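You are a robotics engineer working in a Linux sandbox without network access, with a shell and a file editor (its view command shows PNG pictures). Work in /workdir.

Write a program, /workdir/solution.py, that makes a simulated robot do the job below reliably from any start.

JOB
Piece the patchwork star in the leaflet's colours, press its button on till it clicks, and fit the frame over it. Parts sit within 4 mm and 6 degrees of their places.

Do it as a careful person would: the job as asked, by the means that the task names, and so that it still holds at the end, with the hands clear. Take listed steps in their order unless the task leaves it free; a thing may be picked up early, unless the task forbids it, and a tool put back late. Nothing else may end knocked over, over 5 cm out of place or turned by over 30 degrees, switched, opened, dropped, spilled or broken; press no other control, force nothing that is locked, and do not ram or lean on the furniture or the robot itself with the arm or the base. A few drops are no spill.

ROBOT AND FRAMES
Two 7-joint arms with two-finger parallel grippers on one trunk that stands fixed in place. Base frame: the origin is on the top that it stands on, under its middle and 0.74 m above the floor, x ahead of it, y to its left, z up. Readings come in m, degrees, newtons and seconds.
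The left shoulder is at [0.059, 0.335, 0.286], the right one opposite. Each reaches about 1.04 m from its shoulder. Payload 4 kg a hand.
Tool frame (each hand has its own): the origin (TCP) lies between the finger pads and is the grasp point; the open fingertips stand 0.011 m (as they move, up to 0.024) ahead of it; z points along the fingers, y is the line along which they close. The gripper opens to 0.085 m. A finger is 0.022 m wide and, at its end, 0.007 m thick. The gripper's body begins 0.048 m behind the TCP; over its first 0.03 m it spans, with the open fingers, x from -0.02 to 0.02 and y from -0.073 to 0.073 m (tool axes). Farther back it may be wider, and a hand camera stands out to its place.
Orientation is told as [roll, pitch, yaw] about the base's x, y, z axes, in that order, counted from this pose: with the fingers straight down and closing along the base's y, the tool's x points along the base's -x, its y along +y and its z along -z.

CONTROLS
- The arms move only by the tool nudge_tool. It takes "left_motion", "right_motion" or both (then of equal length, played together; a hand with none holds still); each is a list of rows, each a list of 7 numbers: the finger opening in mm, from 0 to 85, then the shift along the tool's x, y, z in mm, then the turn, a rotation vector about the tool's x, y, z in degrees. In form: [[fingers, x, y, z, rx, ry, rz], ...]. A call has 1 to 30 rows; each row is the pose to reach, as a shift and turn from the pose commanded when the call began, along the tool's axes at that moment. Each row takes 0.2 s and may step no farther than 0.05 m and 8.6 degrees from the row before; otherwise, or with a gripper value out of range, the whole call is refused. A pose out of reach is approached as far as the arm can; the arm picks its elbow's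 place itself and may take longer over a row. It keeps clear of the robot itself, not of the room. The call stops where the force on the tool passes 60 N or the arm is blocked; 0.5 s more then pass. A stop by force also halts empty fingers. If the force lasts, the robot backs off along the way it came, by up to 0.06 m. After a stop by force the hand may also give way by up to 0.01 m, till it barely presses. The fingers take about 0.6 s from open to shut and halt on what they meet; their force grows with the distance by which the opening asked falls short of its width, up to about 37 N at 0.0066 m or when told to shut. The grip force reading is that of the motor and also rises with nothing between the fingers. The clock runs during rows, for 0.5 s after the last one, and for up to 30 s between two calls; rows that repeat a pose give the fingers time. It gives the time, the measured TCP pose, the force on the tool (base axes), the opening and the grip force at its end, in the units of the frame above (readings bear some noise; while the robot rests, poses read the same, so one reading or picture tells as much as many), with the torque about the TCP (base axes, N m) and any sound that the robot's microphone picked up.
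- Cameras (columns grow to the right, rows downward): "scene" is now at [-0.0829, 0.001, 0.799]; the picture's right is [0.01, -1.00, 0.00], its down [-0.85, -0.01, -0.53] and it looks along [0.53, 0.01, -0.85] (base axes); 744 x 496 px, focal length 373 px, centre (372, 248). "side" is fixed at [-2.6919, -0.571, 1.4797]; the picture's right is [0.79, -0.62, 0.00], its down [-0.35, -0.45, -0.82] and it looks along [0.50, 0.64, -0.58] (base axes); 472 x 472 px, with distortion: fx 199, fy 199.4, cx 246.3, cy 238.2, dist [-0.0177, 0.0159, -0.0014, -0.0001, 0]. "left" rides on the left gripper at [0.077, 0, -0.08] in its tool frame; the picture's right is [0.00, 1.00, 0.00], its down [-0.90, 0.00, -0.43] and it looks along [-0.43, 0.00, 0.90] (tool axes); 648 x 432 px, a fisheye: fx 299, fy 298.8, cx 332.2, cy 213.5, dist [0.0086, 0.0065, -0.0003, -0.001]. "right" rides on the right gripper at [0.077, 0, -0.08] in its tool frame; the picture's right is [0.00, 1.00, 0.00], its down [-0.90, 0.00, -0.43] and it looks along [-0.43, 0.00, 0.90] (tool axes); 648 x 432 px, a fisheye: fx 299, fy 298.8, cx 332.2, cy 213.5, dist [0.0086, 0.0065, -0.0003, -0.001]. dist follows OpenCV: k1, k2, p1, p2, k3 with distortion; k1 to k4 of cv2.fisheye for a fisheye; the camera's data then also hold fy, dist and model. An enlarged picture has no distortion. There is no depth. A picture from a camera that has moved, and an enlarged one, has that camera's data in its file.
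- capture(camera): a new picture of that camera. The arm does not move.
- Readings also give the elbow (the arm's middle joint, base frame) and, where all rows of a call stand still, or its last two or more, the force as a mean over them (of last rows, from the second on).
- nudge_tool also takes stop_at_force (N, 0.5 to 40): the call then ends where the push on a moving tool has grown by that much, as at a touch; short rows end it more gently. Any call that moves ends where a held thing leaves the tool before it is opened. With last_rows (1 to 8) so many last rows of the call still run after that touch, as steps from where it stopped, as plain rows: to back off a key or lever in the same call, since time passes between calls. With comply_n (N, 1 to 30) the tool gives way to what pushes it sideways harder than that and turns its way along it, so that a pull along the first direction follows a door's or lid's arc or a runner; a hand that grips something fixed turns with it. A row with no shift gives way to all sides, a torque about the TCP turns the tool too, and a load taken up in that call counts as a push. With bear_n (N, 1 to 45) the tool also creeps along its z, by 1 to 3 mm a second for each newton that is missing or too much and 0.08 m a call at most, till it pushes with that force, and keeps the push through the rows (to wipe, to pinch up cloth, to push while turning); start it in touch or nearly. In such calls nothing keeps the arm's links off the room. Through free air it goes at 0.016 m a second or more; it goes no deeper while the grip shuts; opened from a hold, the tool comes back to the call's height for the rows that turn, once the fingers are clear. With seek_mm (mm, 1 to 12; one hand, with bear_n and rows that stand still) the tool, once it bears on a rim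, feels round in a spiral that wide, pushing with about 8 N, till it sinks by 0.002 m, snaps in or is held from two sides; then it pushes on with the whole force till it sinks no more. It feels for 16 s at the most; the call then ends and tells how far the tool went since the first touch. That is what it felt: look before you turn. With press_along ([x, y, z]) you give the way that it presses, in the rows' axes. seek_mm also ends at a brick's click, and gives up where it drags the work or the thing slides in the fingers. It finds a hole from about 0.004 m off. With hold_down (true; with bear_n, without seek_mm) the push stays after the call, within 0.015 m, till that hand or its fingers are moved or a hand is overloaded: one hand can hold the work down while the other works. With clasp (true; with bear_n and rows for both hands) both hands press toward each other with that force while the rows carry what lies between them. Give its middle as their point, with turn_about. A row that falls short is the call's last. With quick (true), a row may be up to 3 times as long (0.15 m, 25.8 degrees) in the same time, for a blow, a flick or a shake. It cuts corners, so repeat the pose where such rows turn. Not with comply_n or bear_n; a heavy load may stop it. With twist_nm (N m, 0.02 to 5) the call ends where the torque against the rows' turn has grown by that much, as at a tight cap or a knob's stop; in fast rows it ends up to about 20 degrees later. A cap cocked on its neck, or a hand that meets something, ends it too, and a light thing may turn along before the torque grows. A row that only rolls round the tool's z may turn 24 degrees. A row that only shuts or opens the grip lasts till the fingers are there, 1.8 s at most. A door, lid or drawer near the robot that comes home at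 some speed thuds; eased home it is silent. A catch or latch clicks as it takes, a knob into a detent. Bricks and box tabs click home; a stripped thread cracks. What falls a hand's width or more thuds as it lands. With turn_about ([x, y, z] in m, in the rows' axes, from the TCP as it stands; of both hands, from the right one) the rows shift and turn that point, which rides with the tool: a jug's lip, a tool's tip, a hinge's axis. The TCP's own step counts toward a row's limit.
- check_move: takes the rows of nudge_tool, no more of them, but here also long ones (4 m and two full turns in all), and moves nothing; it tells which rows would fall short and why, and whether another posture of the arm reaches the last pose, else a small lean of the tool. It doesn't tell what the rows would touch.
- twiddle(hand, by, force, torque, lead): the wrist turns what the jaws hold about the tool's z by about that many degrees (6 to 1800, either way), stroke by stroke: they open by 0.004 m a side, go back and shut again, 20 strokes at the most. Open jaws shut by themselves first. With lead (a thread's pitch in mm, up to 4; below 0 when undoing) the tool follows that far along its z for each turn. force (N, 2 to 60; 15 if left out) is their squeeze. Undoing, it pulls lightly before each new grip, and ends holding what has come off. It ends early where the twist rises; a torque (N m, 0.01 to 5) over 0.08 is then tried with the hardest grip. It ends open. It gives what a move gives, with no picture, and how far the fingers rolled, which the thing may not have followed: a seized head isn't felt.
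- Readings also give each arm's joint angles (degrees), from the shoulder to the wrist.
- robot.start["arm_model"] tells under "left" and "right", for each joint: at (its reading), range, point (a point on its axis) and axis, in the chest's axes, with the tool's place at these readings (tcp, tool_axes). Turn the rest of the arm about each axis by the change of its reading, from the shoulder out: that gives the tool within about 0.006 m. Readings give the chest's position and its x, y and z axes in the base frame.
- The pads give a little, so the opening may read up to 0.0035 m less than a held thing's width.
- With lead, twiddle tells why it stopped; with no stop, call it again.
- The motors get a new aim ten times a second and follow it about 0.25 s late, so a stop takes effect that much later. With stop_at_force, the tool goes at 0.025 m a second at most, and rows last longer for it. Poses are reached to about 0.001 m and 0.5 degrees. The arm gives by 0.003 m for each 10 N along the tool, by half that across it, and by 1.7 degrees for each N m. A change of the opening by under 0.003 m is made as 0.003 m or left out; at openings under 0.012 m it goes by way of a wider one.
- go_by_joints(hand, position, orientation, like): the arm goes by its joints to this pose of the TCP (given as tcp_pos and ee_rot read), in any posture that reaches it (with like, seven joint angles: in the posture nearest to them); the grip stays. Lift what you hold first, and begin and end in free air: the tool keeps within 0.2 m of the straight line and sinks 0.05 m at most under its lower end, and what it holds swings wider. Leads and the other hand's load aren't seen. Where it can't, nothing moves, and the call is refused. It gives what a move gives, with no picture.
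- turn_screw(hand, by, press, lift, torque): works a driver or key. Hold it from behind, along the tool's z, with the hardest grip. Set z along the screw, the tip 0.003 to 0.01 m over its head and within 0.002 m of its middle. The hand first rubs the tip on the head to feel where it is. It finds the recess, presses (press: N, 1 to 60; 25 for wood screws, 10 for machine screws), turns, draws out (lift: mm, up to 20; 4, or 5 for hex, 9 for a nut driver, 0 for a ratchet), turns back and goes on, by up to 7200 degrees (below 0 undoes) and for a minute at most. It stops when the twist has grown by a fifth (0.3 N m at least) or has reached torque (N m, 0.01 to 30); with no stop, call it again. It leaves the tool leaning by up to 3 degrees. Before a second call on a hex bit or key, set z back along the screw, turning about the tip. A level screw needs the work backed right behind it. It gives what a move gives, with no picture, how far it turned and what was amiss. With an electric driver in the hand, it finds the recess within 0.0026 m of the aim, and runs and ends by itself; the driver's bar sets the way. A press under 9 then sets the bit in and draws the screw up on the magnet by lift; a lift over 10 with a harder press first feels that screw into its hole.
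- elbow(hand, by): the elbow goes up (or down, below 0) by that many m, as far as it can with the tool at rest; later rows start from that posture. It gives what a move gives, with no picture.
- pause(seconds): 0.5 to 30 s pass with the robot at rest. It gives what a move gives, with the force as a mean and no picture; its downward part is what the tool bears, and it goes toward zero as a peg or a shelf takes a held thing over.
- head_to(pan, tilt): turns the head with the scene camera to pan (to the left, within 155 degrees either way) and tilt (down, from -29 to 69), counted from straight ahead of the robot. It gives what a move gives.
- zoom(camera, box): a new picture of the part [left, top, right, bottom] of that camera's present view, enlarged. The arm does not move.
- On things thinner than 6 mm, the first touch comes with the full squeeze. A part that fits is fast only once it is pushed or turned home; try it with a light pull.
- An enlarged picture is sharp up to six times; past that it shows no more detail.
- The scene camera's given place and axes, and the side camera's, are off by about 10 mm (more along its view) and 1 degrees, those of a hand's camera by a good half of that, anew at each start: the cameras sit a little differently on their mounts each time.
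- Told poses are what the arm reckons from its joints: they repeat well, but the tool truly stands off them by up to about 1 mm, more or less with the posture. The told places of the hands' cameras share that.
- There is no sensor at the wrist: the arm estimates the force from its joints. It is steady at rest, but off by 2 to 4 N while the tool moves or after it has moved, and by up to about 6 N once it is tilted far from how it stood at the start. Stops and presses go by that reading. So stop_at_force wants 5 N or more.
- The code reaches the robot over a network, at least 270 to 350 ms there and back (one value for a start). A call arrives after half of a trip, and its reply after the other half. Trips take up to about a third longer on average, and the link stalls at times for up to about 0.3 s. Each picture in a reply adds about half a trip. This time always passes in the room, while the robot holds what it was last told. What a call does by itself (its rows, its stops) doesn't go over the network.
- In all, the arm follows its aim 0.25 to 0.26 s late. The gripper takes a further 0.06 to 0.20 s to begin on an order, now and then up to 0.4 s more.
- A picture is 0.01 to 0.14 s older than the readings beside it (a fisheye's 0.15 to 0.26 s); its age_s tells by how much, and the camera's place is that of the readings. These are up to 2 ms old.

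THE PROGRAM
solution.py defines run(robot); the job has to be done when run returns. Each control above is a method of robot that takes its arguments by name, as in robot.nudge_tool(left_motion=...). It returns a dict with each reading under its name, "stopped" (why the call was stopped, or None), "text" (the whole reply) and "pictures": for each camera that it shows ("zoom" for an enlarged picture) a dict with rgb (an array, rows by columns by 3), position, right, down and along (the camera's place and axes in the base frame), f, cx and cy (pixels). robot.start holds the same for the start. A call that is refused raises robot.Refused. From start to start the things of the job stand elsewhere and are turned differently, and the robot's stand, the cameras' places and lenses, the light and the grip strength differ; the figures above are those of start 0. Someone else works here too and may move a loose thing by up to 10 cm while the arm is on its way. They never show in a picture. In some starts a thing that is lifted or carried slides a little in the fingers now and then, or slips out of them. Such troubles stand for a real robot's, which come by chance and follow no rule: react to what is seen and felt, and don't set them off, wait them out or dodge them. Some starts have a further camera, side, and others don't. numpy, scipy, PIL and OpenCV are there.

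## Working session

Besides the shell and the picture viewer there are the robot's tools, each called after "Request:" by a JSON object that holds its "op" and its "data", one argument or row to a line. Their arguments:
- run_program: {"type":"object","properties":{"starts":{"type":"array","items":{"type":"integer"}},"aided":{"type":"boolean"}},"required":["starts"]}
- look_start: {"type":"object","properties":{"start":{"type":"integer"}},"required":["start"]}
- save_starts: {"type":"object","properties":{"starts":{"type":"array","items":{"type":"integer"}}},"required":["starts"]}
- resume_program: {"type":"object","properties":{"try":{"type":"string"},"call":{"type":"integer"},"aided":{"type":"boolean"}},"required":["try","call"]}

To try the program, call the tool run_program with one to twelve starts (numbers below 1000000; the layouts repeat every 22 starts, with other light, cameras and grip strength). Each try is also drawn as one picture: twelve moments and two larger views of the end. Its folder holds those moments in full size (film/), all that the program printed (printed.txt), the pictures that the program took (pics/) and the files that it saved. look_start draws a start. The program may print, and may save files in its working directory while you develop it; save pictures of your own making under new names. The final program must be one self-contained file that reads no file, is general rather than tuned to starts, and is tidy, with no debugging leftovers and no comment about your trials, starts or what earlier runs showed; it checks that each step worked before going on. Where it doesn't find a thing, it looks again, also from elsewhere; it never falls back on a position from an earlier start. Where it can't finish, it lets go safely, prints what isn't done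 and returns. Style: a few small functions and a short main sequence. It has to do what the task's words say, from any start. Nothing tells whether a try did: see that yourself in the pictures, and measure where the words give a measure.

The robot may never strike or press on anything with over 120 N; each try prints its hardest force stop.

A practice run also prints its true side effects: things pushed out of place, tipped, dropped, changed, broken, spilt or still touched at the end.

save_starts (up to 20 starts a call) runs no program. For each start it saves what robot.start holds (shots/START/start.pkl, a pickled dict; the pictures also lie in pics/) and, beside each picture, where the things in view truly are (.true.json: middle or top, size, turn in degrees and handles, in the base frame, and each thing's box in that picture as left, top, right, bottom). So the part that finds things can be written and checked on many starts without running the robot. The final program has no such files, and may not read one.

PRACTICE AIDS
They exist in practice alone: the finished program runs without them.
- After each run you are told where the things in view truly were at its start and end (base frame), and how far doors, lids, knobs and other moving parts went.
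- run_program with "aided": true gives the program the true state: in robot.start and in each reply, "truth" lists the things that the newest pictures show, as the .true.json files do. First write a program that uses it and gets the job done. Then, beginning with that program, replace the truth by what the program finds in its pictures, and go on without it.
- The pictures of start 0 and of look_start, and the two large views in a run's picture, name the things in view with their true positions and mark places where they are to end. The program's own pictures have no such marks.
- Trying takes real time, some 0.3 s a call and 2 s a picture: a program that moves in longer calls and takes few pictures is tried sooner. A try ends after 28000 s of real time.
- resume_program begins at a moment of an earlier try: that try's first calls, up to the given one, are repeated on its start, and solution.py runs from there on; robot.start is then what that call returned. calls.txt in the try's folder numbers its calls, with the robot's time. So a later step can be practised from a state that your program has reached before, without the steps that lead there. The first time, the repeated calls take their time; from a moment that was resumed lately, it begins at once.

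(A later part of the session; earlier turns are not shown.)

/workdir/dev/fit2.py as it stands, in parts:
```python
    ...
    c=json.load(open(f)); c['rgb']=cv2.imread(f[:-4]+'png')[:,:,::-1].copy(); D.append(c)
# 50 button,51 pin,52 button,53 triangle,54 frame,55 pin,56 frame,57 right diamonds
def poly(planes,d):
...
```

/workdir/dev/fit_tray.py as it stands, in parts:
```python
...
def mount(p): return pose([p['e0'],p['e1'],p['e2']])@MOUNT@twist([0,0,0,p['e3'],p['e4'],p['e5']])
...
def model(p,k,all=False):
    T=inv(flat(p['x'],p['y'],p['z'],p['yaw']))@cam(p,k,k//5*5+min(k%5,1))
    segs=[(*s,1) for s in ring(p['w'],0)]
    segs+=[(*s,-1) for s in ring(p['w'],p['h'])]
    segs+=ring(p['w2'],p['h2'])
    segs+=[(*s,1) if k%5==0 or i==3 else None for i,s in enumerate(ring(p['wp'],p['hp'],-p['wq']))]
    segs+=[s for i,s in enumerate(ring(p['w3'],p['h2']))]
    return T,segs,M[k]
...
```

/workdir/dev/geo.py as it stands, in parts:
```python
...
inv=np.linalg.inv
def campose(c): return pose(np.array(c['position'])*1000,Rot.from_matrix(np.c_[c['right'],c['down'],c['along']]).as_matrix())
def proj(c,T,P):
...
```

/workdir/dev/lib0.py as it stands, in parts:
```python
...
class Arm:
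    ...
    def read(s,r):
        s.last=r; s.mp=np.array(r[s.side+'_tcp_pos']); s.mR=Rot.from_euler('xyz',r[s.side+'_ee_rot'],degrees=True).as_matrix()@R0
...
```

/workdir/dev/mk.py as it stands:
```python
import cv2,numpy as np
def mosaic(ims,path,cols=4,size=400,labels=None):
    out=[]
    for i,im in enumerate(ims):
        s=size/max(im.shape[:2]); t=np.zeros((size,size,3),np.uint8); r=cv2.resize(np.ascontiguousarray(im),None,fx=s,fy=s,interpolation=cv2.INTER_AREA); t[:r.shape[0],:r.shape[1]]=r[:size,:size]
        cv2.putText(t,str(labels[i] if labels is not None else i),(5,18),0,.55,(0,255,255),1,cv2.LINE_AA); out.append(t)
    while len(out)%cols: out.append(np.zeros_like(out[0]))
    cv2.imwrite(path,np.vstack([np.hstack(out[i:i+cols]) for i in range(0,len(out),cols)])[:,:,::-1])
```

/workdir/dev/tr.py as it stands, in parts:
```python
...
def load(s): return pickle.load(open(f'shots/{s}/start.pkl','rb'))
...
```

```bash
cd /workdir; df -h . | tail -1; mkdir -p src; cat > src/a_models.py <<'E'
"""Pieces the patchwork star, presses its button on and fits the frame.

Lengths are in mm, angles in degrees, poses are 4 x 4 matrices in the base frame. Each part is found by its colour
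and outline, and then measured by fitting the edges of its model to a picture from the hand that works on it.
"""
from dataclasses import dataclass
from itertools import product

import cv2
import numpy as np
from numpy.linalg import inv, norm
from scipy.spatial import ConvexHull
from scipy.spatial.transform import Rotation


# ---------------------------------------------------------------- geometry

def pose(x=0.0, y=0.0, z=0.0, rx=0.0, ry=0.0, rz=0.0):
    """The pose with this shift and this rotation vector."""
    return pose_of([x, y, z], Rotation.from_rotvec([rx, ry, rz], degrees=True).as_matrix())


def pose_of(position, axes):
    matrix = np.eye(4)
    matrix[:3, :3], matrix[:3, 3] = axes, position
    return matrix


def apply(matrix, points):
    return np.asarray(points, float) @ matrix[:3, :3].T + matrix[:3, 3]


def turn_of(matrix):
    return Rotation.from_matrix(matrix[:3, :3]).as_rotvec(degrees=True)


def tilt_of(matrix):
    return np.degrees(np.arccos(np.clip(matrix[2, 2], -1, 1)))


def heading(vector):
    return np.degrees(np.arctan2(vector[1], vector[0]))


def direction(angle):
    return np.array([np.cos(np.radians(angle)), np.sin(np.radians(angle))])


def raised(matrix, height):
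    return pose(z=height) @ matrix


def apart(first, second):
    """The level distance between two poses."""
    return norm(first[:2, 3] - second[:2, 3])


def corners(sides, inset=0.0):
    """The corners of a convex outline whose sides are given as (direction of the normal, distance)."""
    normals = np.array([direction(angle) for angle, _ in sides])
    offsets = np.array([distance - inset for _, distance in sides])
    return np.array([np.linalg.solve(normals[[i - 1, i]], offsets[[i - 1, i]]) for i in range(len(sides))])


def regular(count, distance):
    return [(360 * i / count, distance) for i in range(count)]


# ---------------------------------------------------------------- models

class Shape:
    """A rigid model: short edges to look for in pictures, and convex solids for sight lines and clearance."""

    def __init__(self, name, sides=(), height=0.0, symmetry=360, stride=10.0):
        self.name, self.sides, self.height, self.symmetry, self.stride = name, sides, height, symmetry, stride
        self.ends, self.faces, self.creases, self.solids = [], [], [], []

    def add_edge(self, start, end, faces, crease=False):
        """An edge shows where it is the outline; a crease also where both of its faces are in view."""
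        count = int(round(norm(np.subtract(end, start)) / self.stride + 0.25))
        cuts = np.linspace(start, end, count + 1)
        self.ends += list(zip(cuts, cuts[1:]))
        self.faces += [faces] * count
        self.creases += [crease] * count

    def add_solid(self, points):
        self.solids.append(np.unique(ConvexHull(points).equations.round(5), axis=0))

    def loft(self, profile, creases=(), sides=None, hollow=False):
        """Adds a body, or a ring of bars, with this profile of (inset, height) all round the outline."""
        sides = sides or self.sides
        rings = np.array([np.c_[corners(sides, inset), np.full(len(sides), z)] for inset, z in profile])
        steps = np.diff(profile + profile[:1], axis=0)
        steps = [steps[-1], *steps] if hollow else [(-1, 0), *steps[:-1], (1, 0)]
        for i, (angle, _) in enumerate(sides):
            following = (i + 1) % len(sides)
            normals = [[*direction(angle) * up, inward] for inward, up in steps]
            for k, ring in enumerate(rings):
                self.add_edge(ring[i], ring[following], normals[k:k + 2], k in creases)
            if hollow:
                self.add_solid(rings[:, [i, following]].reshape(-1, 3))
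            else:
                self.add_edge(rings[1, i], rings[-2, i], [[*direction(a), 0] for a in (sides[i - 1][0], angle)])
        if not hollow:
            self.add_solid(rings.reshape(-1, 3))
        return self


@dataclass(eq=False)
class Thing:
    shape: Shape
    pose: np.ndarray
    colour: str = ""

    def __str__(self):
        return f"{self.colour} {self.shape.name}"

    def at(self, where):
        return Thing(self.shape, where, self.colour)

    def distance(self, points):
        """How far each point lies outside the thing."""
        local = apply(inv(self.pose), points)
        return np.min([(local @ solid[:, :3].T + solid[:, 3]).max(1) for solid in self.shape.solids], axis=0)

    def hides(self, points, eye, margin):
        """Which points the thing, grown by the margin, hides from the eye."""
        local, eye = apply(inv(self.pose), points), apply(inv(self.pose), eye)
        hidden = np.zeros(len(points), bool)
        for solid in self.shape.solids:
            rate = (eye - local) @ solid[:, :3].T + 1e-9
            crossing = (margin - solid[:, 3] - local @ solid[:, :3].T) / rate
            enters = np.where(rate < 0, crossing, 0).max(1, initial=0)
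            hidden |= enters < np.where(rate > 0, crossing, 1).min(1, initial=1)
        return hidden


SIDE = 50.0  # of each patch, with its share of the seam
PATCH_PROFILE = [(1.5, 0), (0, 3), (0, 13), (0, 18), (2, 20)]
SQUARE = Shape("square", regular(4, 24.6), 20, 90).loft(PATCH_PROFILE, [2])
TRIANGLE = Shape("triangle", [(0, 17.2), (90, 31.6), (135, 12.16), (225, 12.16), (270, 31.6)], 20)
TRIANGLE.loft(PATCH_PROFILE, [2])
DIAMOND = Shape("diamond", [(0, 42), (67.5, 17.28), (112.5, 17.28), (180, 42), (247.5, 17.28), (292.5, 17.28)], 20, 180)
DIAMOND.loft(PATCH_PROFILE, [2])
BUTTON = Shape("button", regular(24, 11.93), 13.5, 15, 3).loft([(1.3, 0), (0, 1.3), (0, 9.8), (7, 13.2)], [2])
FRAME = Shape("frame", regular(4, 110), 31.2, 90, 16)
FRAME.loft([(0, 0), (0, 20.2), (14.3, 20.2), (14.3, 0)], hollow=True)
FRAME.loft([(0, 20.2), (0, 28.2), (3, 31.2), (26.15, 31.2), (27.65, 29.2), (27.65, 20.2)], [1, 2, 3, 4], hollow=True)
TRAY = Shape("tray", [(0, 110), (90, 110), (180, 110), (270, 128.5)], 0, 360, 16)
TRAY.loft([(1, -12), (0, -11), (0, -1), (1, 0)])
TRAY.loft([(0, 0), (0, 14), (7.5, 14), (9, 12), (9, 0)], [1, 2, 3], regular(4, 94.86), hollow=True)
TRAY.loft([(0, 0), (0, 1), (0, 25), (1.2, 27)], sides=regular(12, 2.95))
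TRAY_FLOOR = 12.0  # above the mat
PIN_TOP = 27.0  # above the tray's floor
FABRICS = {"cream": SQUARE, "pink": TRIANGLE, "red": DIAMOND, "blue": DIAMOND, "orange": DIAMOND, "green": DIAMOND}
PARTS = {**FABRICS, "brass": BUTTON, "brown": FRAME}


def fingertip(gap):
    """How far the fingertips stand ahead of the TCP: their links swing them forward as they close."""
    return np.sqrt(57.5 ** 2 - (gap / 2 - 5.5) ** 2) - 33.12


def fingers(gap):
    """The two fingers in the tool frame, with the edges of their pads that the hand's camera sees."""
    shape, tip = Shape("fingers", stride=6), fingertip(gap)
    root = tip - 37.5
    for side in (1, -1):
        face, rubber, back, link = (side * (gap / 2 + depth) for depth in (0, 1.57, 6.6, 30))
        for start, end in [((11, back, root), (11, back, tip - 4)), ((11, rubber, root), (11, rubber, tip - 5)),
                           ((-11, face, root), (-11, face, tip - 6)), ((7, face, tip), (-7, face, tip)),
                           ((11, rubber, root), (11, back, root))]:
            shape.add_edge(start, end, [[1, 0, 0], [-1, 0, 0]])
        shape.add_solid(list(product((-11, 11), (face, back), (root, tip))))
        shape.add_solid([(x, y, z) for x in (-8, 8) for y, z in
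                         [(back, tip - 5), (back + 6 * side, tip - 5), (link, root - 25), (back, root - 25)]])
    return shape
E
cat > src/b_vision.py <<'E'


# ---------------------------------------------------------------- pictures

# colour: the ranges of its hue, saturation and value
COLOURS = {"red": ((-12, 18), (0.43, 1), (0.4, 1)), "orange": ((19, 62), (0.25, 1), (0.5, 1)),
           "green": ((75, 165), (0.17, 1), (0.35, 1)), "blue": ((190, 250), (0.2, 1), (0.33, 1)),
           "pink": ((-45, 24), (0.08, 0.47), (0.55, 1)), "cream": ((30, 100), (0, 0.42), (0.55, 1)),
           "brass": ((25, 62), (0.3, 1), (0.42, 1)), "brown": ((5, 36), (0.25, 1), (0.12, 0.9)),
           "wooden": ((18, 60), (0.25, 1), (0.25, 1))}


class View:
    """An undistorted picture and the pose of the camera that took it."""

    def __init__(self, picture, correction=np.eye(4)):
        axes = Rotation.from_matrix(np.c_[picture["right"], picture["down"], picture["along"]]).as_matrix()
        self.pose = pose_of(1000 * np.array(picture["position"]), axes) @ correction
        self.eye = self.pose[:3, 3]
        self.rgb = np.float32(picture["rgb"])
        self.focal, self.centre = picture["f"], np.array([picture["cx"], picture["cy"]]) - 0.5

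    def project(self, points):
        local = apply(inv(self.pose), points)
        return local[..., :2] / np.maximum(local[..., 2:], 1e-3) * self.focal + self.centre

    def shows(self, pixels, border=4):
        return ((pixels > border) & (pixels < np.array(self.rgb.shape[1::-1]) - 1 - border)).all(-1)

    def sample(self, pixels, border=cv2.BORDER_REPLICATE):
        return cv2.remap(self.rgb, np.float32(np.clip(pixels, -9, 9999)), None, cv2.INTER_LINEAR, borderMode=border)


def has_colour(rgb, colour):
    hue, saturation, value = np.moveaxis(cv2.cvtColor(np.float32(rgb) / 255, cv2.COLOR_RGB2HSV), -1, 0)
    channels = (hue + 90) % 360 - 90, saturation, np.minimum(value, 1)
    inside = np.all([(low <= c) & (c <= high) for c, (low, high) in zip(channels, COLOURS[colour])], axis=0)
    glare = (value > 0.92) & (saturation < 0.3 if colour == "brass" else saturation < 0.1)
    return inside | glare if colour in ("pink", "cream", "brass") else inside


def stencil(shape, yaw, cell):
    """A template that scores 1 where a colour fills the shape's outline and is absent around it."""
    half = int((norm(corners(shape.sides), axis=1).max() + 20) / cell)

    def filled(inset):
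        outline = corners(shape.sides, inset) @ pose(rz=yaw)[:2, :2].T / cell + half
        return cv2.fillConvexPoly(np.zeros((2 * half + 1,) * 2, np.float32), np.int32(outline * 16), 1, shift=4)

    inside, around = filled(cell / 2), filled(-8 - cell) - filled(-2)
    if shape is FRAME:
        inside, around = inside - filled(27), around + filled(40) - filled(50)
    return inside / inside.sum() - around / around.sum()


def spot(view, shape, colour, middle, radius, least=0.5):
    """Rough poses, best first, of things of this shape and colour that stand about as high as the middle."""
    cell = 4.0 if shape in (TRAY, FRAME) else 1.5
    steps = np.arange(-radius, radius, cell)
    x, y = np.meshgrid(middle[0] + steps, middle[1] + steps)
    above = view.sample(view.project(np.dstack([x, y, np.full_like(x, middle[2] + shape.height - 3)])),
                        cv2.BORDER_CONSTANT)
    mask = np.float32(has_colour(cv2.GaussianBlur(above, (0, 0), 1.0), colour))
    yaws = np.arange(0, shape.symmetry, 5)
    scores = np.array([cv2.filter2D(mask, -1, stencil(shape, yaw, cell), borderType=cv2.BORDER_CONSTANT)
                       for yaw in yaws])
    best, found = scores.max(0), []
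    while best.max() > least and len(found) < 12:
        i, j = np.unravel_index(best.argmax(), best.shape)
        found.append(Thing(shape, pose(x[i, j], y[i, j], middle[2], rz=yaws[scores[:, i, j].argmax()]), colour))
        best[np.hypot(x - x[i, j], y - y[i, j]) < 1.5 * min(distance for _, distance in shape.sides)] = 0
    return found


def visible_edges(view, thing, others):
    """The ends, in the thing's own frame, of those of its edges that should show in the view."""
    ends = np.array(thing.shape.ends)
    facing = np.einsum("nfk,nk->nf", thing.shape.faces, apply(inv(thing.pose), view.eye) - ends[:, 0]) > 0
    pixels = view.project(apply(thing.pose, ends))
    drawn = (facing.sum(1) == 1) | (facing.all(1) & thing.shape.creases)
    ends = ends[drawn & view.shows(pixels).all(1) & (norm(pixels[:, 1] - pixels[:, 0], axis=1) > 1.5)]
    middles = apply(thing.pose, ends.mean(1))
    hidden = thing.hides(middles, view.eye, -0.05)
    for other in others:
        hidden |= other.hides(middles, view.eye, 0.3)
    return ends[~hidden]


def picture_edges(view, pixels, normals, reach, keep=6):
    """Across each stretch of pixels: the offsets of the strongest colour steps, and their weights from 0 to 1."""
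    offsets = np.arange(-reach - 2, reach + 2.1, 0.5)
    along = np.linspace(pixels[:, 0], pixels[:, 1], 14, axis=1)[:, 1:-1]
    grid = along[:, :, None] + offsets[:, None] * normals[:, None, None]
    colours = view.sample(grid.reshape(-1, len(offsets), 2)).reshape(*grid.shape[:3], 3).mean(1)
    step = norm(np.sqrt(colours[:, 4:] + 10) - np.sqrt(colours[:, :-4] + 10), axis=2)
    before, here, after = step[:, :-2], step[:, 1:-1], step[:, 2:]
    peaks = here * (here >= cv2.dilate(step, np.ones((1, 7)))[:, 1:-1])
    exact = offsets[3:-3] + 0.25 * np.clip((after - before) / np.maximum(2 * here - before - after, 1e-6), -1, 1)
    order = np.argsort(-peaks, axis=1)[:, :keep]
    strength = np.take_along_axis(peaks, order, 1) ** 2
    return np.take_along_axis(exact, order, 1), strength / (strength + 0.1 + 0.1 * strength[:, :1])


def best_shift(slopes, offsets, weights):
    """The shift, each part from -1 to 1, that lays the most model edges on picture edges; and their share."""
    def agreement(shifts, width):
        misses = np.float32(shifts @ slopes.T)[..., None] - np.float32(offsets)
        return np.float32(weights) / (1 + (misses / np.float32(width)) ** 2)

    random, rows = np.random.default_rng(0), np.arange(len(slopes))
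    shifts = random.uniform(-1, 1, (2000, 6)) * random.uniform(0.2, 1, (2000, 1))
    for width in np.geomspace(max(norm(slopes, axis=1).mean() / 4, 1.0), 0.7, 7):
        scores = agreement(shifts, width).max(2).mean(1) - 0.01 * (shifts ** 2).sum(1)
        elite = shifts[np.argsort(-scores)[:40]]
        scatter = np.linalg.cholesky(inv(slopes.T @ slopes * 3 / (len(slopes) * width ** 2) + 12 * np.eye(6)))
        shifts = np.r_[elite, np.clip(elite.repeat(20, 0) + random.normal(size=(800, 6)) @ scatter.T, -1.2, 1.2)]
    shift = elite[0]
    for _ in range(8):
        match = agreement(shift, 0.8)
        weighted = slopes.T * match.max(1) ** 2
        shift = np.linalg.solve(weighted @ slopes + np.eye(6), weighted @ offsets[rows, match.argmax(1)])
    return shift, agreement(shift, 1.2).max(1).mean()


def fit(view, thing, spread, others=(), passes=(1.0, 0.3)):
    """The thing's pose as its edges show it, and the share of the edges that were found.

    The spread tells how far to search: three shifts and three turns, in the thing's own axes.
    """
    where, support = thing.pose, 0.0
    for share in passes:
        ends, span = visible_edges(view, thing.at(where), others), share * np.array(spread, float)
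        if len(ends) < 8:
            return where, 0.0
        pixels, middles = view.project(apply(where, ends)), ends.mean(1)
        normals = (pixels[:, 1] - pixels[:, 0]) @ [[0, -1], [1, 0]]
        normals /= norm(normals, axis=1, keepdims=True)
        moved = np.array([view.project(apply(where @ pose(*step), middles)) for step in np.diag(span / 100)])
        slopes = 100 * ((moved - view.project(apply(where, middles))) * normals).sum(2).T
        reach = int(np.clip(1.2 * norm(slopes, axis=1).max(), 6, 160))
        shift, support = best_shift(slopes, *picture_edges(view, pixels, normals, reach))
        where = where @ pose(*shift * span)
    return where, support
E
cat > dev/dbg.py <<'E'
import sys,json,glob,pickle,time,os
sys.path.insert(0,'/workdir/dev')
from mk import mosaic
for _f in sorted(glob.glob('/workdir/src/[a-z]_*.py')): exec(compile(open(_f).read(),_f,'exec'))
np.set_printoptions(suppress=True,precision=2,linewidth=170)
def v6(T): return np.r_[T[:3,3],turn_of(T)]
def overlay(view,things,others=(),im=None,col=(0,255,0)):
    im=np.uint8(view.rgb).copy() if im is None else im
    for t in things:
        for e in view.project(apply(t.pose,visible_edges(view,t,[o for o in others if o is not t]))):
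            a,b=e[0]*.7+e[1]*.3,e[0]*.3+e[1]*.7
            cv2.line(im,tuple(np.int32(a*16).tolist()),tuple(np.int32(b*16).tolist()),col,1,cv2.LINE_AA,4)
    return im
E
cd dev; cat > t1.py <<'E'
from dbg import *
import geo
D=pickle.load(open('../runs/006_start0/data.pkl','rb'))
MOUNT=geo.MOUNT
for k in (1,6,11,16,20,23):
    v=View(D[k]); v.pose=MOUNT; v.eye=MOUNT[:3,3]; t=time.time()
    T,s=fit(v,Thing(fingers(D[k]['gap']*1000),np.eye(4)),(16,14,16,1.5,1.5,1.5),passes=(1,.5,.25,.25))
    m=inv(T)@MOUNT; print(k,round(s,2),m[:3,3]-MOUNT[:3,3],turn_of(inv(MOUNT)@m),round(time.time()-t,2))
    if k==1: C=inv(MOUNT)@m
for k in (0,1,5,6,10,11,15,16):
    v=View(D[k],C); F=Thing(fingers(85),v.pose@inv(MOUNT@C)); t=time.time()
    T,s=fit(v,Thing(TRAY,pose(482,85,23,rz=47)),(8,8,5,.5,.5,4),[F]); print(k,round(s,2),v6(T),round(time.time()-t,2))
for k,col,xy in [(k,'cream',(297,49)) for k in (26,27,28)]+[(k,'blue',(452,-125)) for k in (29,30,31)]+[(k,'brass',(615,-20)) for k in (32,33,34)]+[(k,'pink',(715,104)) for k in (35,36,37)]+[(k,'brown',(660,300)) for k in (41,44,47)]:
    v=View(D[k],C); F=Thing(fingers(85),v.pose@inv(MOUNT@C)); t=time.time()
    for th in spot(v,PARTS[col],col,(*xy,9),70 if k<40 else 200):
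        T,s=fit(v,th,(4,4,1,0,0,6),[F]); print(k,col,v6(th.pose)[[0,1,5]],round(s,2),v6(T),round(time.time()-t,2))
err=[]
for s in range(40):
    if not os.path.exists(f'../shots/{s}/start.pkl'): continue
    d=pickle.load(open(f'../shots/{s}/start.pkl','rb')); v=View(d['pictures']['scene'])
    err.append([np.int32(v6(t.pose)[[0,1,5]]).tolist() for t in spot(v,TRAY,'wooden',(450,0,20),600)])
print(err)
E
OMP_NUM_THREADS=1 python3 t1.py
```

```text
/dev/vda        252G  1.7G   80G   3% /
1 0.84 [-11.94   0.14  11.55] [ 0.62  0.17 -0.05] 0.16
6 0.86 [-11.9    0.38  11.56] [ 0.59  0.11 -0.  ] 0.13
11 0.85 [-11.97   0.28  11.52] [ 0.65  0.15 -0.03] 0.12
16 0.83 [-11.94   0.23  11.56] [ 0.61  0.13 -0.02] 0.12
20 0.83 [-12.01   0.3   11.52] [ 0.66  0.15 -0.02] 0.09
23 0.87 [-11.93   0.25  11.64] [ 0.6   0.16 -0.05] 0.13
0 0.71 [477.64  88.66  21.12   0.07   0.08  45.09] 0.29
1 0.64 [477.84  88.77  20.75   0.11   0.05  45.1 ] 0.23
5 0.69 [478.13  88.63  20.96  -0.01   0.06  45.05] 0.29
6 0.76 [478.05  88.76  20.89  -0.03   0.05  45.06] 0.2
10 0.72 [478.54  88.68  21.04  -0.02  -0.11  45.02] 0.3
11 0.74 [478.05  88.84  21.1   -0.06  -0.06  45.01] 0.19
15 0.68 [478.12  89.22  21.24   0.07  -0.2   44.97] 0.27
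16 0.74 [477.94  88.71  20.84   0.11  -0.18  45.  ] 0.19
26 cream [296.  48.  45.] 0.72 [297.49  49.56   8.45   0.     0.    44.99] 0.08
27 cream [296.   49.5  45. ] 0.71 [297.76  49.58   8.85   0.     0.    45.03] 0.08
28 cream [297.5  49.5  45. ] 0.78 [297.83  49.14   8.76   0.     0.    45.05] 0.07
29 blue [ 452.5 -124.5  135. ] 0.81 [ 452.46 -125.07    8.74    0.      0.    134.91] 0.11
30 blue [ 451.  -124.5  135. ] 0.8 [ 452.14 -125.2     9.09    0.      0.    135.06] 0.1
31 blue [ 451.  -124.5  135. ] 0.83 [ 452.24 -124.81    7.98    0.      0.    135.11] 0.1
32 brass [614. -21.  10.] 0.8 [615.41 -20.52   9.1    0.     0.     9.99] 0.05
33 brass [615.5 -21.    0. ] 0.81 [615.5  -20.57   9.19   0.     0.    -0.42] 0.06
34 brass [615.5 -21.    5. ] 0.82 [615.74 -20.8    9.04   0.     0.     3.94] 0.03
35 pink [715.5 106.   45. ] 0.78 [715.65 104.78   8.18   0.     0.    45.07] 0.13
36 pink [715.5 104.5  45. ] 0.76 [715.15 104.62   9.38   0.     0.    45.05] 0.14
36 pink [712.5 122.5 -35. ] 0.32 [715.46 124.6    8.85   0.     0.   -39.52] 0.17
37 pink [714. 106.  45.] 0.76 [714.62 105.12   7.3    0.     0.    45.1 ] 0.14
41 brown [668. 308.  45.] 0.77 [665.76 310.71   9.13   0.     0.    45.16] 0.33
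44 brown [668. 308.  45.] 0.75 [666.05 310.5    9.24   0.     0.    45.15] 0.32
47 brown [664. 308.  45.] 0.77 [666.15 310.83   9.01   0.     0.    45.12] 0.32
[[[486, 52, 135], [-10, 488, 0], [298, 488, 89], [-6, 132, 180], [10, -488, 180], [10, -156, 0], [-6, 300, 180], [614, 488, 89]], [[518, 44, 135], [-38, -492, 180], [-38, 488, 0], [-22, 128, -90], [338, 548, -50], [958, 288, 9]], [[-38, 484, 0], [554, 44, 180], [-14, -140, 0], [-2, -492, 180], [818, 488, 89], [-18, 148, 180], [774, -492, -90], [938, 172, 0]], [[470, 96, 135], [-38, 484, 0], [-18, -492, 180], [-38, 152, 180], [938, 304, 100], [690, -492, -90], [626, 496, 145]], [[486, 60, 135], [-38, 488, 0], [-42, 136, 180], [938, 512, -84]], [[482, 72, 135], [-42, 484, 0], [-42, 136, 180], [14, -492, 180], [938, -488, 180], [294, 488, 89], [658, -488, -120]], [[478, 96, 135], [-22, 484, 0], [938, 488, -90], [30, -492, 180], [-6, 148, 180], [-14, 316, 180], [938, 60, 0], [658, 488, 89]], [[494, 72, 135], [-30, 484, 0], [-30, 148, 180], [-18, -492, 180], [658, -484, 50], [-30, 316, 180]], [[534, 40, 89], [286, -320, 0], [454, -516, 89], [642, -516, -90]], [[470, 92, 135], [-18, 484, 0], [-18, -492, 180], [-22, 152, 180], [334, 548, -59]], [[-42, 484, 0], [-42, -492, 180], [510, 60, 135], [-38, 140, 180], [690, 488, 89], [858, 488, -90], [934, 40, 0]], [[490, 60, 135], [-34, 484, 0], [934, 512, -90], [-2, 144, 180], [318, 560, -40], [766, 504, 100]], [[490, 68, 135], [-42, 484, 0], [934, 300, 100], [-42, -488, 180], [-42, 148, 180]], [[506, 68, 135], [-42, -492, 180], [-22, 152, 180], [862, -488, -90], [938, -108, 180]], [[470, 48, 135], [-34, 488, 0]], [[490, 68, 135], [-42, 484, 0], [286, 500, 89], [658, 512, -59], [98, -288, 45]], [[486, 60, 135], [-38, 488, 0], [-42, -492, 180], [-42, 136, 180], [294, 488, 89],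 [802, 484, -90]], [[454, 96, 135], [-42, -492, 180], [-2, 484, 0], [938, 224, 0], [-26, 156, 180], [938, -428, 180], [938, 524, -90]], [[574, -28, 0], [270, -384, 89], [938, 484, 0], [722, -508, 80]], [[498, 52, 135], [-38, -492, 180], [302, 488, 89], [646, 488, 89], [814, 496, -90], [-30, 132, 180]], [[478, 68, 135], [-42, 488, 0], [-50, -492, 180], [-42, 148, 180], [938, 256, 0]], [[490, 100, 135], [-42, -492, 180], [-30, 460, 169], [-38, 180, 180], [830, 488, 0]], [[-38, -492, 180], [-38, 488, 89], [-38, 140, 180], [522, 60, 135]], [[-26, 488, 0], [522, 84, 0], [938, 488, 0], [18, 156, -90], [22, -132, 0], [274, 488, 0], [918, -496, -90], [938, 116, 0], [434, -492, 180]], [[454, 88, 135], [-42, 484, 0], [-42, -492, 180], [-42, 152, 180], [698, 488, -90], [302, 540, 135], [646, -500, -90]], [[-38, 488, 0], [474, 96, 135], [-38, 156, 180], [938, 312, 0], [534, 412, -40], [938, -472, 180]], [[470, 84, 135], [-42, -492, 180], [-42, 484, 0], [946, 284, -175], [-42, 144, 180], [610, 492, 145]], [[498, 76, 135], [22, -488, 180], [974, 320, -169], [734, 488, -90]], [[474, 92, 135], [-26, 484, 0], [-2, -488, 180], [-18, 144, 180], [-18, 316, 180], [934, 52, 0]], [[30, 136, 180], [570, 64, 0], [-6, 488, 0], [934, 488, -90], [650, -488, -90], [34, -148, 0], [278, 288, 180], [938, 132, 0], [54, -492, 180]], [[474, 68, -135], [954, 288, 4], [-50, 484, 0], [-2, 148, 180], [-18, -492, 180], [314, 552, -50], [634, 500, -50]], [[490, 64, -135], [-42, -492, 180], [-42, 140, 180], [958, 300, 14], [-30, 484, 0], [330, 552, -50], [670, 484, 89]], [[462, 56, 135], [-42, 484, 0], [-30, -488, 180], [938, 288, 180], [-38, 132, 180], [290, 524, 130], [-38, 300, 180], [610, 520, -50]], [[502, 40, 135], [938, 484, -90], [2, 488, 0], [2, 124, 180], [2, -492, 180], [938, 128, 0], [2, 296, 180]],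 [[466, 84, 135], [-42, 484, 0], [-42, -492, 180], [-42, 136, 180], [774, -44, 135]], [[454, 64, 135], [-30, 484, 0], [322, 520, -75], [934, 488, -90], [938, 260, -84], [-6, 136, 180], [-18, 304, 180]], [[-42, 488, 0], [466, 92, 135], [-22, 160, 180], [2, -496, 180], [822, 488, -90], [654, 488, 89]]]
```

```bash
cd /workdir; python3 - <<'E'
s=open('src/b_vision.py').read()
s=s.replace('''"wooden": ((18, 60), (0.25, 1), (0.25, 1))}''','''"wooden": ((18, 60), (0.25, 1), (0.25, 1)), "mat": ((-90, 270), (0, 0.3), (0.03, 0.55))}''')
s=s.replace('''def stencil(shape, yaw, cell):
    """A template that scores 1 where a colour fills the shape's outline and is absent around it."""
''','''def outline_score(filling, ground, shape, yaw, cell):
    """At each place, up to 1: how well the one mask fills the shape's outline and the other surrounds it."""
''')
s=s.replace('''    return inside / inside.sum() - around / around.sum()
''','''    return sum(cv2.filter2D(np.float32(mask), -1, area / area.sum(), borderType=cv2.BORDER_CONSTANT)
               for mask, area in ((filling, inside), (ground, around))) - 1
''')
s=s.replace('''    mask = np.float32(has_colour(cv2.GaussianBlur(above, (0, 0), 1.0), colour))
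''','''    above = cv2.GaussianBlur(above, (0, 0), 1.5 / cell)
    filling = has_colour(above, colour)
    ground = has_colour(above, "mat") if on_mat else ~filling
''')
s=s.replace('''    scores = np.array([cv2.filter2D(mask, -1, stencil(shape, yaw, cell), borderType=cv2.BORDER_CONSTANT)
                       for yaw in yaws])
''','''    scores = np.array([outline_score(filling, ground, shape, yaw, cell) for yaw in yaws])
''').replace("radius, least=0.5):","radius, least=0.5, on_mat=True):")
s+='''

def star_in_panel(view, window):
    """The diamonds' colours in a drawing of the framed star, given the corners of the frame's window, or None."""
    def colours(mapping, points):
        cloud = np.array(points)[:, None] + list(product((-6, -3, 0, 3, 6), repeat=2))
        return view.sample(cv2.perspectiveTransform(np.float32(cloud), mapping)).mean(1)

    mappings = [cv2.getPerspectiveTransform(np.float32(corners(regular(4, 82))), np.roll(window, turn, axis=0))
                for turn in range(4)]
    upright = min(mappings, key=lambda mapping: colours(mapping, [(-75, -120), (75, -120)]).sum())
    seen = {shape: colours(upright, [place[:2, 3] for place in places])[None] for shape, places in PLACES.items()}
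    gain = np.array([225, 210, 175]) / seen[SQUARE].mean((0, 1))
    names = ("red", "blue", "orange", "green")
    matches = np.array([has_colour(seen[DIAMOND] * gain, name)[0] for name in names])
    if (matches.sum(1) == 2).all() and (matches.sum(0) == 1).all() and np.ptp(seen[SQUARE] * gain, axis=1).max() < 70:
        return [names[i] for i in matches.argmax(0)]
    return None


def star_in_leaflet(view):
    """The diamonds' colours, in the order of their places, from the largest framed star in the view, or None."""
    light = cv2.morphologyEx(cv2.GaussianBlur(view.rgb.max(2), (0, 0), 1), cv2.MORPH_CLOSE, np.ones((5, 5)))
    windows = []
    for level in range(50, 170, 10):
        outlines, _ = cv2.findContours(np.uint8(light > level), cv2.RETR_LIST, cv2.CHAIN_APPROX_SIMPLE)
        for hull in (cv2.convexHull(outline, clockwise=True) for outline in outlines if cv2.contourArea(outline) > 900):
            window = np.float32(cv2.approxPolyDP(hull, 0.03 * cv2.arcLength(hull, True), True)[:, 0])
            if len(window) == 4 and view.shows(window).all():
                windows.append(window)
    readings = [(cv2.contourArea(window), star_in_panel(view, window)) for window in windows]
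    stars = [star for _, star in readings if star]
    return max(stars, key=lambda star: sum(area for area, other in readings if other == star), default=None)
'''
open('src/b_vision.py','w').write(s)
s=open('src/a_models.py').read()
s=s.replace('''

def fingertip(gap):''','''# The patches' places in the tray's frame, which has its origin at the foot of the pin and the name plate toward -y.
PLACES = {SQUARE: [pose(rz=turn) @ pose(60.3, 60.3) for turn in range(0, 360, 90)],
          TRIANGLE: [pose(rz=turn) @ pose(67.75) for turn in range(0, 360, 90)],
          DIAMOND: [pose(rz=22.5 + turn) @ pose(46.2) for turn in range(0, 360, 45)]}


def fingertip(gap):''').replace("SIDE = 50.0  # of each patch, with its share of the seam\n","")
open('src/a_models.py','w').write(s)
E
cat > src/c_arm.py <<'E'


# ---------------------------------------------------------------- arms

DOWNWARD = np.diag([-1.0, 1.0, -1.0, 1.0])  # the tool's axes at zero roll, pitch and yaw
OPEN = 85.0


class Trouble(Exception):
    """A step that did not work."""


def tool_pose(position, yaw, lean=0.0):
    """The fingers point down, leaning about their closing line, and the camera looks toward the yaw."""
    return pose(*position, rz=yaw) @ pose(ry=lean) @ DOWNWARD


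class Arm:
    """One arm with its gripper and its camera."""

    def __init__(self, robot, side):
        self.robot, self.side, self.opening = robot, side, OPEN
        self.read(robot.start)
        model, self.lens = robot.start["arm_model"][side], robot.start["pictures"][side]
        joints = 1000 * np.array([*model["point"][1::2], model["tcp"]])
        self.shoulder = joints[0] + 1000 * np.array(robot.start["chest position"])
        self.upper_arm, self.forearm, self.hand = norm(np.diff(joints, axis=0), axis=1)
        self.told_mount = self.mount = pose(77, 0, -80, ry=-25.5) @ pose(rz=90)

    def read(self, reply):
        turn = Rotation.from_euler("xyz", reply[f"{self.side}_ee_rot"], degrees=True).as_matrix()
        self.pose = pose_of(1000 * np.array(reply[f"{self.side}_tcp_pos"]), turn) @ DOWNWARD
        self.gap = 1000 * reply[f"{self.side}_finger_gap"]
        self.joints = reply[f"{self.side}_joint angles"]
        self.force = np.array(reply[f"{self.side}_force"])
        return reply

    def strain(self, tool):
        """How near to its limits the arm stands at this pose, with the elbow up: over 1 is out of reach."""
        reach = tool[:3, 3] - self.hand * tool[:3, 2] - self.shoulder
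        span, longest = norm(reach), self.upper_arm + self.forearm - 18
        if not 290 < span < longest:
            return np.inf
        hinge = np.r_[direction(heading(reach) + 90), 0]
        drop = np.arccos((span ** 2 + self.forearm ** 2 - self.upper_arm ** 2) / (2 * span * self.forearm))
        forearm = Rotation.from_rotvec(drop * hinge).apply(reach / span)
        bend = np.degrees(np.arccos(forearm @ tool[:3, 2]))
        wrist = np.cross(forearm, tool[:3, 2])
        roll = np.degrees(np.arctan2(wrist @ tool[:3, 0], -wrist @ tool[:3, 1]))
        return max((span / longest) ** 3, abs(bend - 65) / 47, abs(roll) / 160, 1.3 - wrist @ hinge / norm(wrist))

    def winding(self, tool):
        """The tool's yaw from the arm's own direction, from 0 to 360; the wrist cannot roll through 0."""
        return (heading(tool[:3, 1]) - 90 - heading(tool[:3, 3] - self.shoulder)) % 360

    def path(self, goals, stride):
        """Poses a row apart through the goals, rolling the wrist the way that its range allows."""
        here, poses = self.pose, []
        wound = self.winding(here) + 360 * round((180 - self.joints[6] - self.winding(here)) / 360)
        for goal in goals:
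            swing = (heading(goal[:3, 3] - self.shoulder) - heading(here[:3, 3] - self.shoulder) + 180) % 360 - 180
            roll = (heading(goal[:3, 1]) - heading(here[:3, 1]) + 180) % 360 - 180
            if abs(roll - swing) > 10:
                roll = self.winding(goal) - wound + swing
            shift, lean = goal[:3, 3] - here[:3, 3], turn_of(inv(pose(rz=roll) @ here) @ goal)
            count = int(max(norm(shift) / stride, (abs(roll) + norm(lean)) / 8.3)) + 1
            for share in np.arange(1, count + 1) / count:
                axes = pose(rz=share * roll) @ here @ pose(0, 0, 0, *share * lean)
                poses.append(pose_of(here[:3, 3] + share * shift, axes[:3, :3]))
            here, wound = goal, wound + roll - swing
        return poses

    def move(self, *goals, opening=None, stride=45.0, rest=1, **options):
        """Goes through the goals and rests at the last; gives the last reply, which tells of any stop."""
        self.opening = self.opening if opening is None else float(np.clip(opening, 0, OPEN))
        poses, base = self.path(goals or [self.pose], stride), self.pose
        poses += poses[-1:] * rest
        while poses:
            rows = [[self.opening, *step[:3, 3].tolist(), *turn_of(step).tolist()] for step in inv(base) @ poses[:21]]
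            reply = self.read(self.robot.nudge_tool(**{f"{self.side}_motion": rows}, **options))
            base, poses = poses[len(rows) - 1], [] if reply["stopped"] else poses[len(rows):]
        return reply

    def look(self, point, radius):
        """An enlarged picture of what lies within the radius of the point."""
        ray = apply(inv(self.pose @ self.mount), point)
        off_axis = np.arctan2(norm(ray[:2]), ray[2]) * direction(heading(ray))
        middle = self.lens["f"] * off_axis + [self.lens["cx"], self.lens["cy"]]
        half, size = np.clip(self.lens["f"] * np.arctan(radius / norm(ray)), 50, 200), self.lens["rgb"].shape[1::-1]
        middle = np.clip(middle, half, np.subtract(size, half))
        box = [int(edge) for edge in (*(middle - half), *(middle + half))]
        view = View(self.robot.zoom(camera=self.side, box=box)["pictures"]["zoom"], inv(self.told_mount) @ self.mount)
        self.pose = view.pose @ inv(self.mount)
        return view

    def fingers(self):
        return Thing(fingers(self.gap), self.pose)

    def calibrate(self):
        """Finds how the camera truly sits on the hand, from where it sees the finger pads."""
        view = self.look(self.pose[:3, 3], 62)
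        seen, support = fit(view, self.fingers(), (20, 16, 20, 2, 2, 2), passes=(1, 0.5, 0.25, 0.25))
        if support > 0.6:
            self.mount = inv(seen) @ view.pose
        return support > 0.6
E
cat > dev/footer.py <<'E'


import pickle as _pickle, traceback as _tb, time as _time
class _Rec:
    def __init__(s, robot):
        s._r=robot; s.start=robot.start; s.Refused=robot.Refused; s.log=[]; s.t=0
    def __getattr__(s, name):
        def call(**kw):
            r=getattr(s._r,name)(**kw)
            e=dict(r); e['pictures']={k:{**p,'rgb':cv2.imencode('.png',p['rgb'],[cv2.IMWRITE_PNG_COMPRESSION,1])[1]} for k,p in r['pictures'].items()}
            s.log.append((name,kw,e)); n=len(s.log)
            side=kw.get('hand') or ('left' if 'left_motion' in kw else 'right')
            if side+'_tcp_pos' in r:
                extra=[l for l in r['text'].split('\n') if not l.startswith(('time','left','right','chest','head'))]
                rows=kw.get(side+'_motion',[[0]])
                print(f"  #{n} t{r['time']} {name[:5]} {side[0]} n{len(rows)} g{rows[-1][0]:.0f}",np.round(np.array(r[side+'_tcp_pos'])*1000,1).tolist(),r[side+'_ee_rot'],'F',r[side+'_force'],'gap',round(r[side+'_finger_gap']*1000,1),'q',np.int32(r[side+'_joint angles']).tolist(),*extra)
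            return r
        return call
_fit=fit
def fit(view,thing,spread,*a,**k):
    T,s=_fit(view,thing,spread,*a,**k); d=inv(thing.pose)@T
    print(f"  #{len(_REC.log)} fit {thing} s={s:.2f}",np.round(T[:3,3],1).tolist(),f"yaw {heading(T[:3,0]):.1f} tilt {tilt_of(T):.1f} d",np.round(np.r_[d[:3,3],turn_of(d)],1).tolist())
    return T,s
_run=run
def run(robot):
    global _REC
    _REC=_Rec(robot); t0=_time.time()
    try: _run(_REC)
    except Exception: print(_tb.format_exc())
    if not hasattr(robot,'replay'): _pickle.dump((dict(robot.start),_REC.log),open('log.pkl','wb'))
    print('real',round(_time.time()-t0),'cpu',round(_time.process_time())); print(' '*3000+'end')
E
cat > dev/x1.py <<'E'

def run(robot):
    arms=[Arm(robot,'left'),Arm(robot,'right')]
    for a in arms:
        print(np.round(inv(a.pose)@View(a.lens).pose-a.told_mount,4)[:3].tolist())
        a.calibrate(); print('mount',a.side,np.round(a.mount[:3,3]-a.told_mount[:3,3],2),np.round(turn_of(inv(a.told_mount)@a.mount),2))
    tr=spot(View(robot.start['pictures']['scene']),TRAY,'wooden',(450,0,20),600,0.35); print([t.pose[:3,3] for t in tr])
    tray=tr[0]; L=arms[0]
    def viewpoint(a,p,h):
        c=[tool_pose([*(p[:2]+(77-0.2*(h+80))*direction(y)),p[2]+h],y) for y in range(0,360,15)]
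        return min(c,key=lambda t:max(a.strain(t),.6)+abs(a.winding(t)-90)/1000)
    L.move(viewpoint(L,tray.pose[:3,3],230))
    v=L.look(tray.pose[:3,3],240)
    t=spot(v,TRAY,'wooden',tray.pose[:3,3],220,.35)[0]
    res=[fit(v,t.at(t.pose@d),(8,8,8,.5,.5,4),[L.fingers()]) for d in (pose(),pose(y=-18.5,rz=180),pose(9,-9,rz=-90),pose(-9,-9,rz=90))]
    tray.pose=max(res,key=lambda r:r[1])[0]; yaw=heading(tray.pose[:3,0])
    L.move(tool_pose(apply(tray.pose,[60,20,220]),yaw+90,-15))
    v=L.look(apply(tray.pose,[80,270,50]),200); print('STAR',star_in_leaflet(v))
    L.move(tool_pose(apply(tray.pose,[0,-30,230]),yaw+90))
    for x in (-290,0,290):
        p=apply(tray.pose,[x,-30,-12]); v=L.look(p,200)
        for col,sh in PARTS.items(): print(col,[np.int32(apply(inv(tray.pose),t.pose[:3,3])[:2]).tolist() for t in spot(v,sh,col,p,260)])
    for a in (L,):
        goal=tool_pose(apply(tray.pose,[40,20,70]),yaw+30); a.move(goal); v=a.look(tray.pose[:3,3],200); fit(v,tray,(3,3,2,.4,.4,1.5),[a.fingers()])
        a.calibrate(); print('mount',a.side,np.round(a.mount[:3,3]-a.told_mount[:3,3],2),np.round(turn_of(inv(a.told_mount)@a.mount),2))
        for dz in (0,0,0,-10,-10,-10,-25,-25):
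            g=raised(goal,dz); a.move(g,stride=5); print('err',np.round(a.pose[:3,3]-g[:3,3],2),np.round(turn_of(inv(g)@a.pose),2))
E
cat > mk.sh <<'E'
#!/bin/bash
# usage: mk.sh [extra files]; builds the dev solution.py (with recorder). "mk.sh clean" builds the final one.
cd /workdir
if [ "$1" = clean ]; then cat src/[a-z]_*.py > solution.py; else cat src/[a-z]_*.py "$@" dev/footer.py > solution.py; fi
python3 -m py_compile solution.py && wc -l solution.py
E
chmod +x mk.sh; ./mk.sh dev/x1.py; cd dev; cat > t2.py <<'E'
from dbg import *
err=[];cal=[]
for s in range(40):
    if not os.path.exists(f'../shots/{s}/start.pkl'): continue
    d=pickle.load(open(f'../shots/{s}/start.pkl','rb')); v=View(d['pictures']['scene'])
    err.append([np.int32(v6(t.pose)[[0,1]]).tolist() for t in spot(v,TRAY,'wooden',(450,0,20),600,.35)])
print(str(err).replace(' ',''))
for f in ('../runs/004_start0/pics/002_zoom','../runs/005_start0/pics/002_zoom'):
    c=json.load(open(f+'.json')); c['rgb']=cv2.imread(f+'.png')[:,:,::-1]; print(star_in_leaflet(View(c)))
E
python3 t2.py
```

```text
521 solution.py
[[[486,64]],[[518,48]],[[554,68]],[[494,88]],[[490,60]],[[482,84]],[[506,72]],[[490,76]],[[534,40],[854,104]],[[494,80]],[[510,60]],[[494,60]],[[490,68]],[[510,68]],[[466,60]],[[494,68]],[[486,64]],[[466,100]],[[538,-36]],[[498,52]],[[478,72]],[[514,76],[738,-104]],[[518,60],[238,224]],[[562,88]],[[474,80]],[[498,72]],[[498,60],[738,-100],[290,-400]],[[498,76]],[[502,68]],[[530,52],[270,-300]],[[474,68],[686,-128]],[[490,64],[706,-140],[274,-396],[470,-364]],[[466,68]],[[502,44]],[[490,60]],[[474,56]],[[486,84],[702,-116]]]
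['red', 'blue', 'orange', 'green', 'red', 'blue', 'orange', 'green']
['orange', 'green', 'red', 'blue', 'orange', 'green', 'red', 'blue']
```

Request:
{"op": "run_program", "data": {
  "starts": [8,18]
}}

```text
start 8: the program ran to its end; ended at 42 s after 22 calls; force stops 0; side effects: none; picture: runs/007_start8/film.png
truly, at the start (base frame, m): cream square patch middle [0.425, -0.345, 0.019], turned 90.0 degrees; cream square patch middle [0.425, -0.265, 0.019], turned 90.0 degrees; cream square patch middle [0.425, -0.185, 0.019], turned 90.0 degrees; cream square patch middle [0.425, -0.105, 0.019], turned 90.0 degrees; pink triangle patch middle [0.682, 0.229, 0.019], turned 90.0 degrees; pink triangle patch middle [0.682, 0.297, 0.019], turned 90.0 degrees; pink triangle patch middle [0.682, 0.365, 0.019], turned 90.0 degrees; pink triangle patch middle [0.682, 0.433, 0.019], turned 90.0 degrees; red diamond patch middle [0.658, -0.263, 0.019], turned 180.0 degrees; blue diamond patch middle [0.53, -0.335, 0.019], turned 180.0 degrees; orange diamond patch middle [0.53, -0.119, 0.019], turned 180.0 degrees; green diamond patch middle [0.658, -0.191, 0.019], turned 180.0 degrees; red diamond patch middle [0.53, -0.191, 0.019], turned 180.0 degrees; blue diamond patch middle [0.658, -0.119, 0.019], turned 180.0 degrees; orange diamond patch middle [0.658, -0.335, 0.019], turned 180.0 degrees; green diamond patch middle [0.53, -0.263, 0.019], turned 180.0 degrees
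truly, at the end (base frame, m): cream square patch middle [0.425, -0.345, 0.019], turned 90.0 degrees; cream square patch middle [0.425, -0.265, 0.019], turned 90.0 degrees; cream square patch middle [0.425, -0.185, 0.019], turned 90.0 degrees; cream square patch middle [0.425, -0.105, 0.019], turned 90.0 degrees; pink triangle patch middle [0.682, 0.229, 0.019], turned 90.0 degrees; pink triangle patch middle [0.682, 0.297, 0.019], turned 90.0 degrees; pink triangle patch middle [0.682, 0.365, 0.019], turned 90.0 degrees; pink triangle patch middle [0.682, 0.433, 0.019], turned 90.0 degrees; red diamond patch middle [0.658, -0.263, 0.019], turned 180.0 degrees; blue diamond patch middle [0.53, -0.335, 0.019], turned 180.0 degrees; orange diamond patch middle [0.53, -0.119, 0.019], turned 180.0 degrees; green diamond patch middle [0.658, -0.191, 0.019], turned 180.0 degrees; red diamond patch middle [0.53, -0.191, 0.019], turned 180.0 degrees; blue diamond patch middle [0.658, -0.119, 0.019], turned 180.0 degrees; orange diamond patch middle [0.658, -0.335, 0.019], turned 180.0 degrees; green diamond patch middle [0.53, -0.263, 0.019], turned 180.0 degrees
                                                                                                                                                                                                                                                                                                                                                                                                                                                                                                                                                                                                                                                                                                                                                                                                                                                                                                                                                                                                                                                                                                                                                                                                                                                                      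                                                                                                                                                                                                                                                                                                                                                                                                                                                                                                                                                                                                                                                                                                                                                                                                                                                                                                                                                                                                                                                                                                                                                                                                                                                                                                                          end

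start 18: the program ran to its end; ended at 37 s after 21 calls; force stops 0; side effects: none; picture: runs/007_start18/film.png
truly, at the start (base frame, m): cream square patch middle [0.127, -0.12, 0.019], turned 45.0 degrees; cream square patch middle [0.184, -0.064, 0.019], turned 45.0 degrees; cream square patch middle [0.24, -0.007, 0.019], turned 45.0 degrees; cream square patch middle [0.297, 0.049, 0.019], turned 45.0 degrees; pink triangle patch middle [0.715, 0.104, 0.019], turned 45.0 degrees; pink triangle patch middle [0.763, 0.152, 0.019], turned 45.0 degrees; pink triangle patch middle [0.811, 0.2, 0.019], turned 45.0 degrees; pink triangle patch middle [0.859, 0.248, 0.019], turned 45.0 degrees; red diamond patch middle [0.35, -0.227, 0.019], turned 135.0 degrees; blue diamond patch middle [0.209, -0.187, 0.019], turned 135.0 degrees; orange diamond patch middle [0.361, -0.035, 0.019], turned 135.0 degrees; green diamond patch middle [0.401, -0.176, 0.019], turned 135.0 degrees; red diamond patch middle [0.31, -0.086, 0.019], turned 135.0 degrees; blue diamond patch middle [0.452, -0.125, 0.019], turned 135.0 degrees; orange diamond patch middle [0.299, -0.278, 0.019], turned 135.0 degrees; green diamond patch middle [0.26, -0.136, 0.019], turned 135.0 degrees
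truly, at the end (base frame, m): cream square patch middle [0.127, -0.12, 0.019], turned 45.0 degrees; cream square patch middle [0.184, -0.064, 0.019], turned 45.0 degrees; cream square patch middle [0.24, -0.007, 0.019], turned 45.0 degrees; cream square patch middle [0.297, 0.049, 0.019], turned 45.0 degrees; pink triangle patch middle [0.715, 0.104, 0.019], turned 45.0 degrees; pink triangle patch middle [0.763, 0.152, 0.019], turned 45.0 degrees; pink triangle patch middle [0.811, 0.2, 0.019], turned 45.0 degrees; pink triangle patch middle [0.859, 0.248, 0.019], turned 45.0 degrees; red diamond patch middle [0.35, -0.227, 0.019], turned 135.0 degrees; blue diamond patch middle [0.209, -0.187, 0.019], turned 135.0 degrees; orange diamond patch middle [0.361, -0.035, 0.019], turned 135.0 degrees; green diamond patch middle [0.401, -0.176, 0.019], turned 135.0 degrees; red diamond patch middle [0.31, -0.086, 0.019], turned 135.0 degrees; blue diamond patch middle [0.452, -0.125, 0.019], turned 135.0 degrees; orange diamond patch middle [0.299, -0.278, 0.019], turned 135.0 degrees; green diamond patch middle [0.26, -0.136, 0.019], turned 135.0 degrees
                                                                                                                                                                                                                                                                                                                                                                                                                                                                                                                                                                                                                                                                                                                                                                                                                                                                                                                                                                                                                                                                                                                                                                                                                                                                          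                                                                                                                                                                                                                                                                                                                                                                                                                                                                                                                                                                                                                                                                                                                                                                                                                                                                                                                                                                                                                                                                                                                                                                                                                                                                                                                      end
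```

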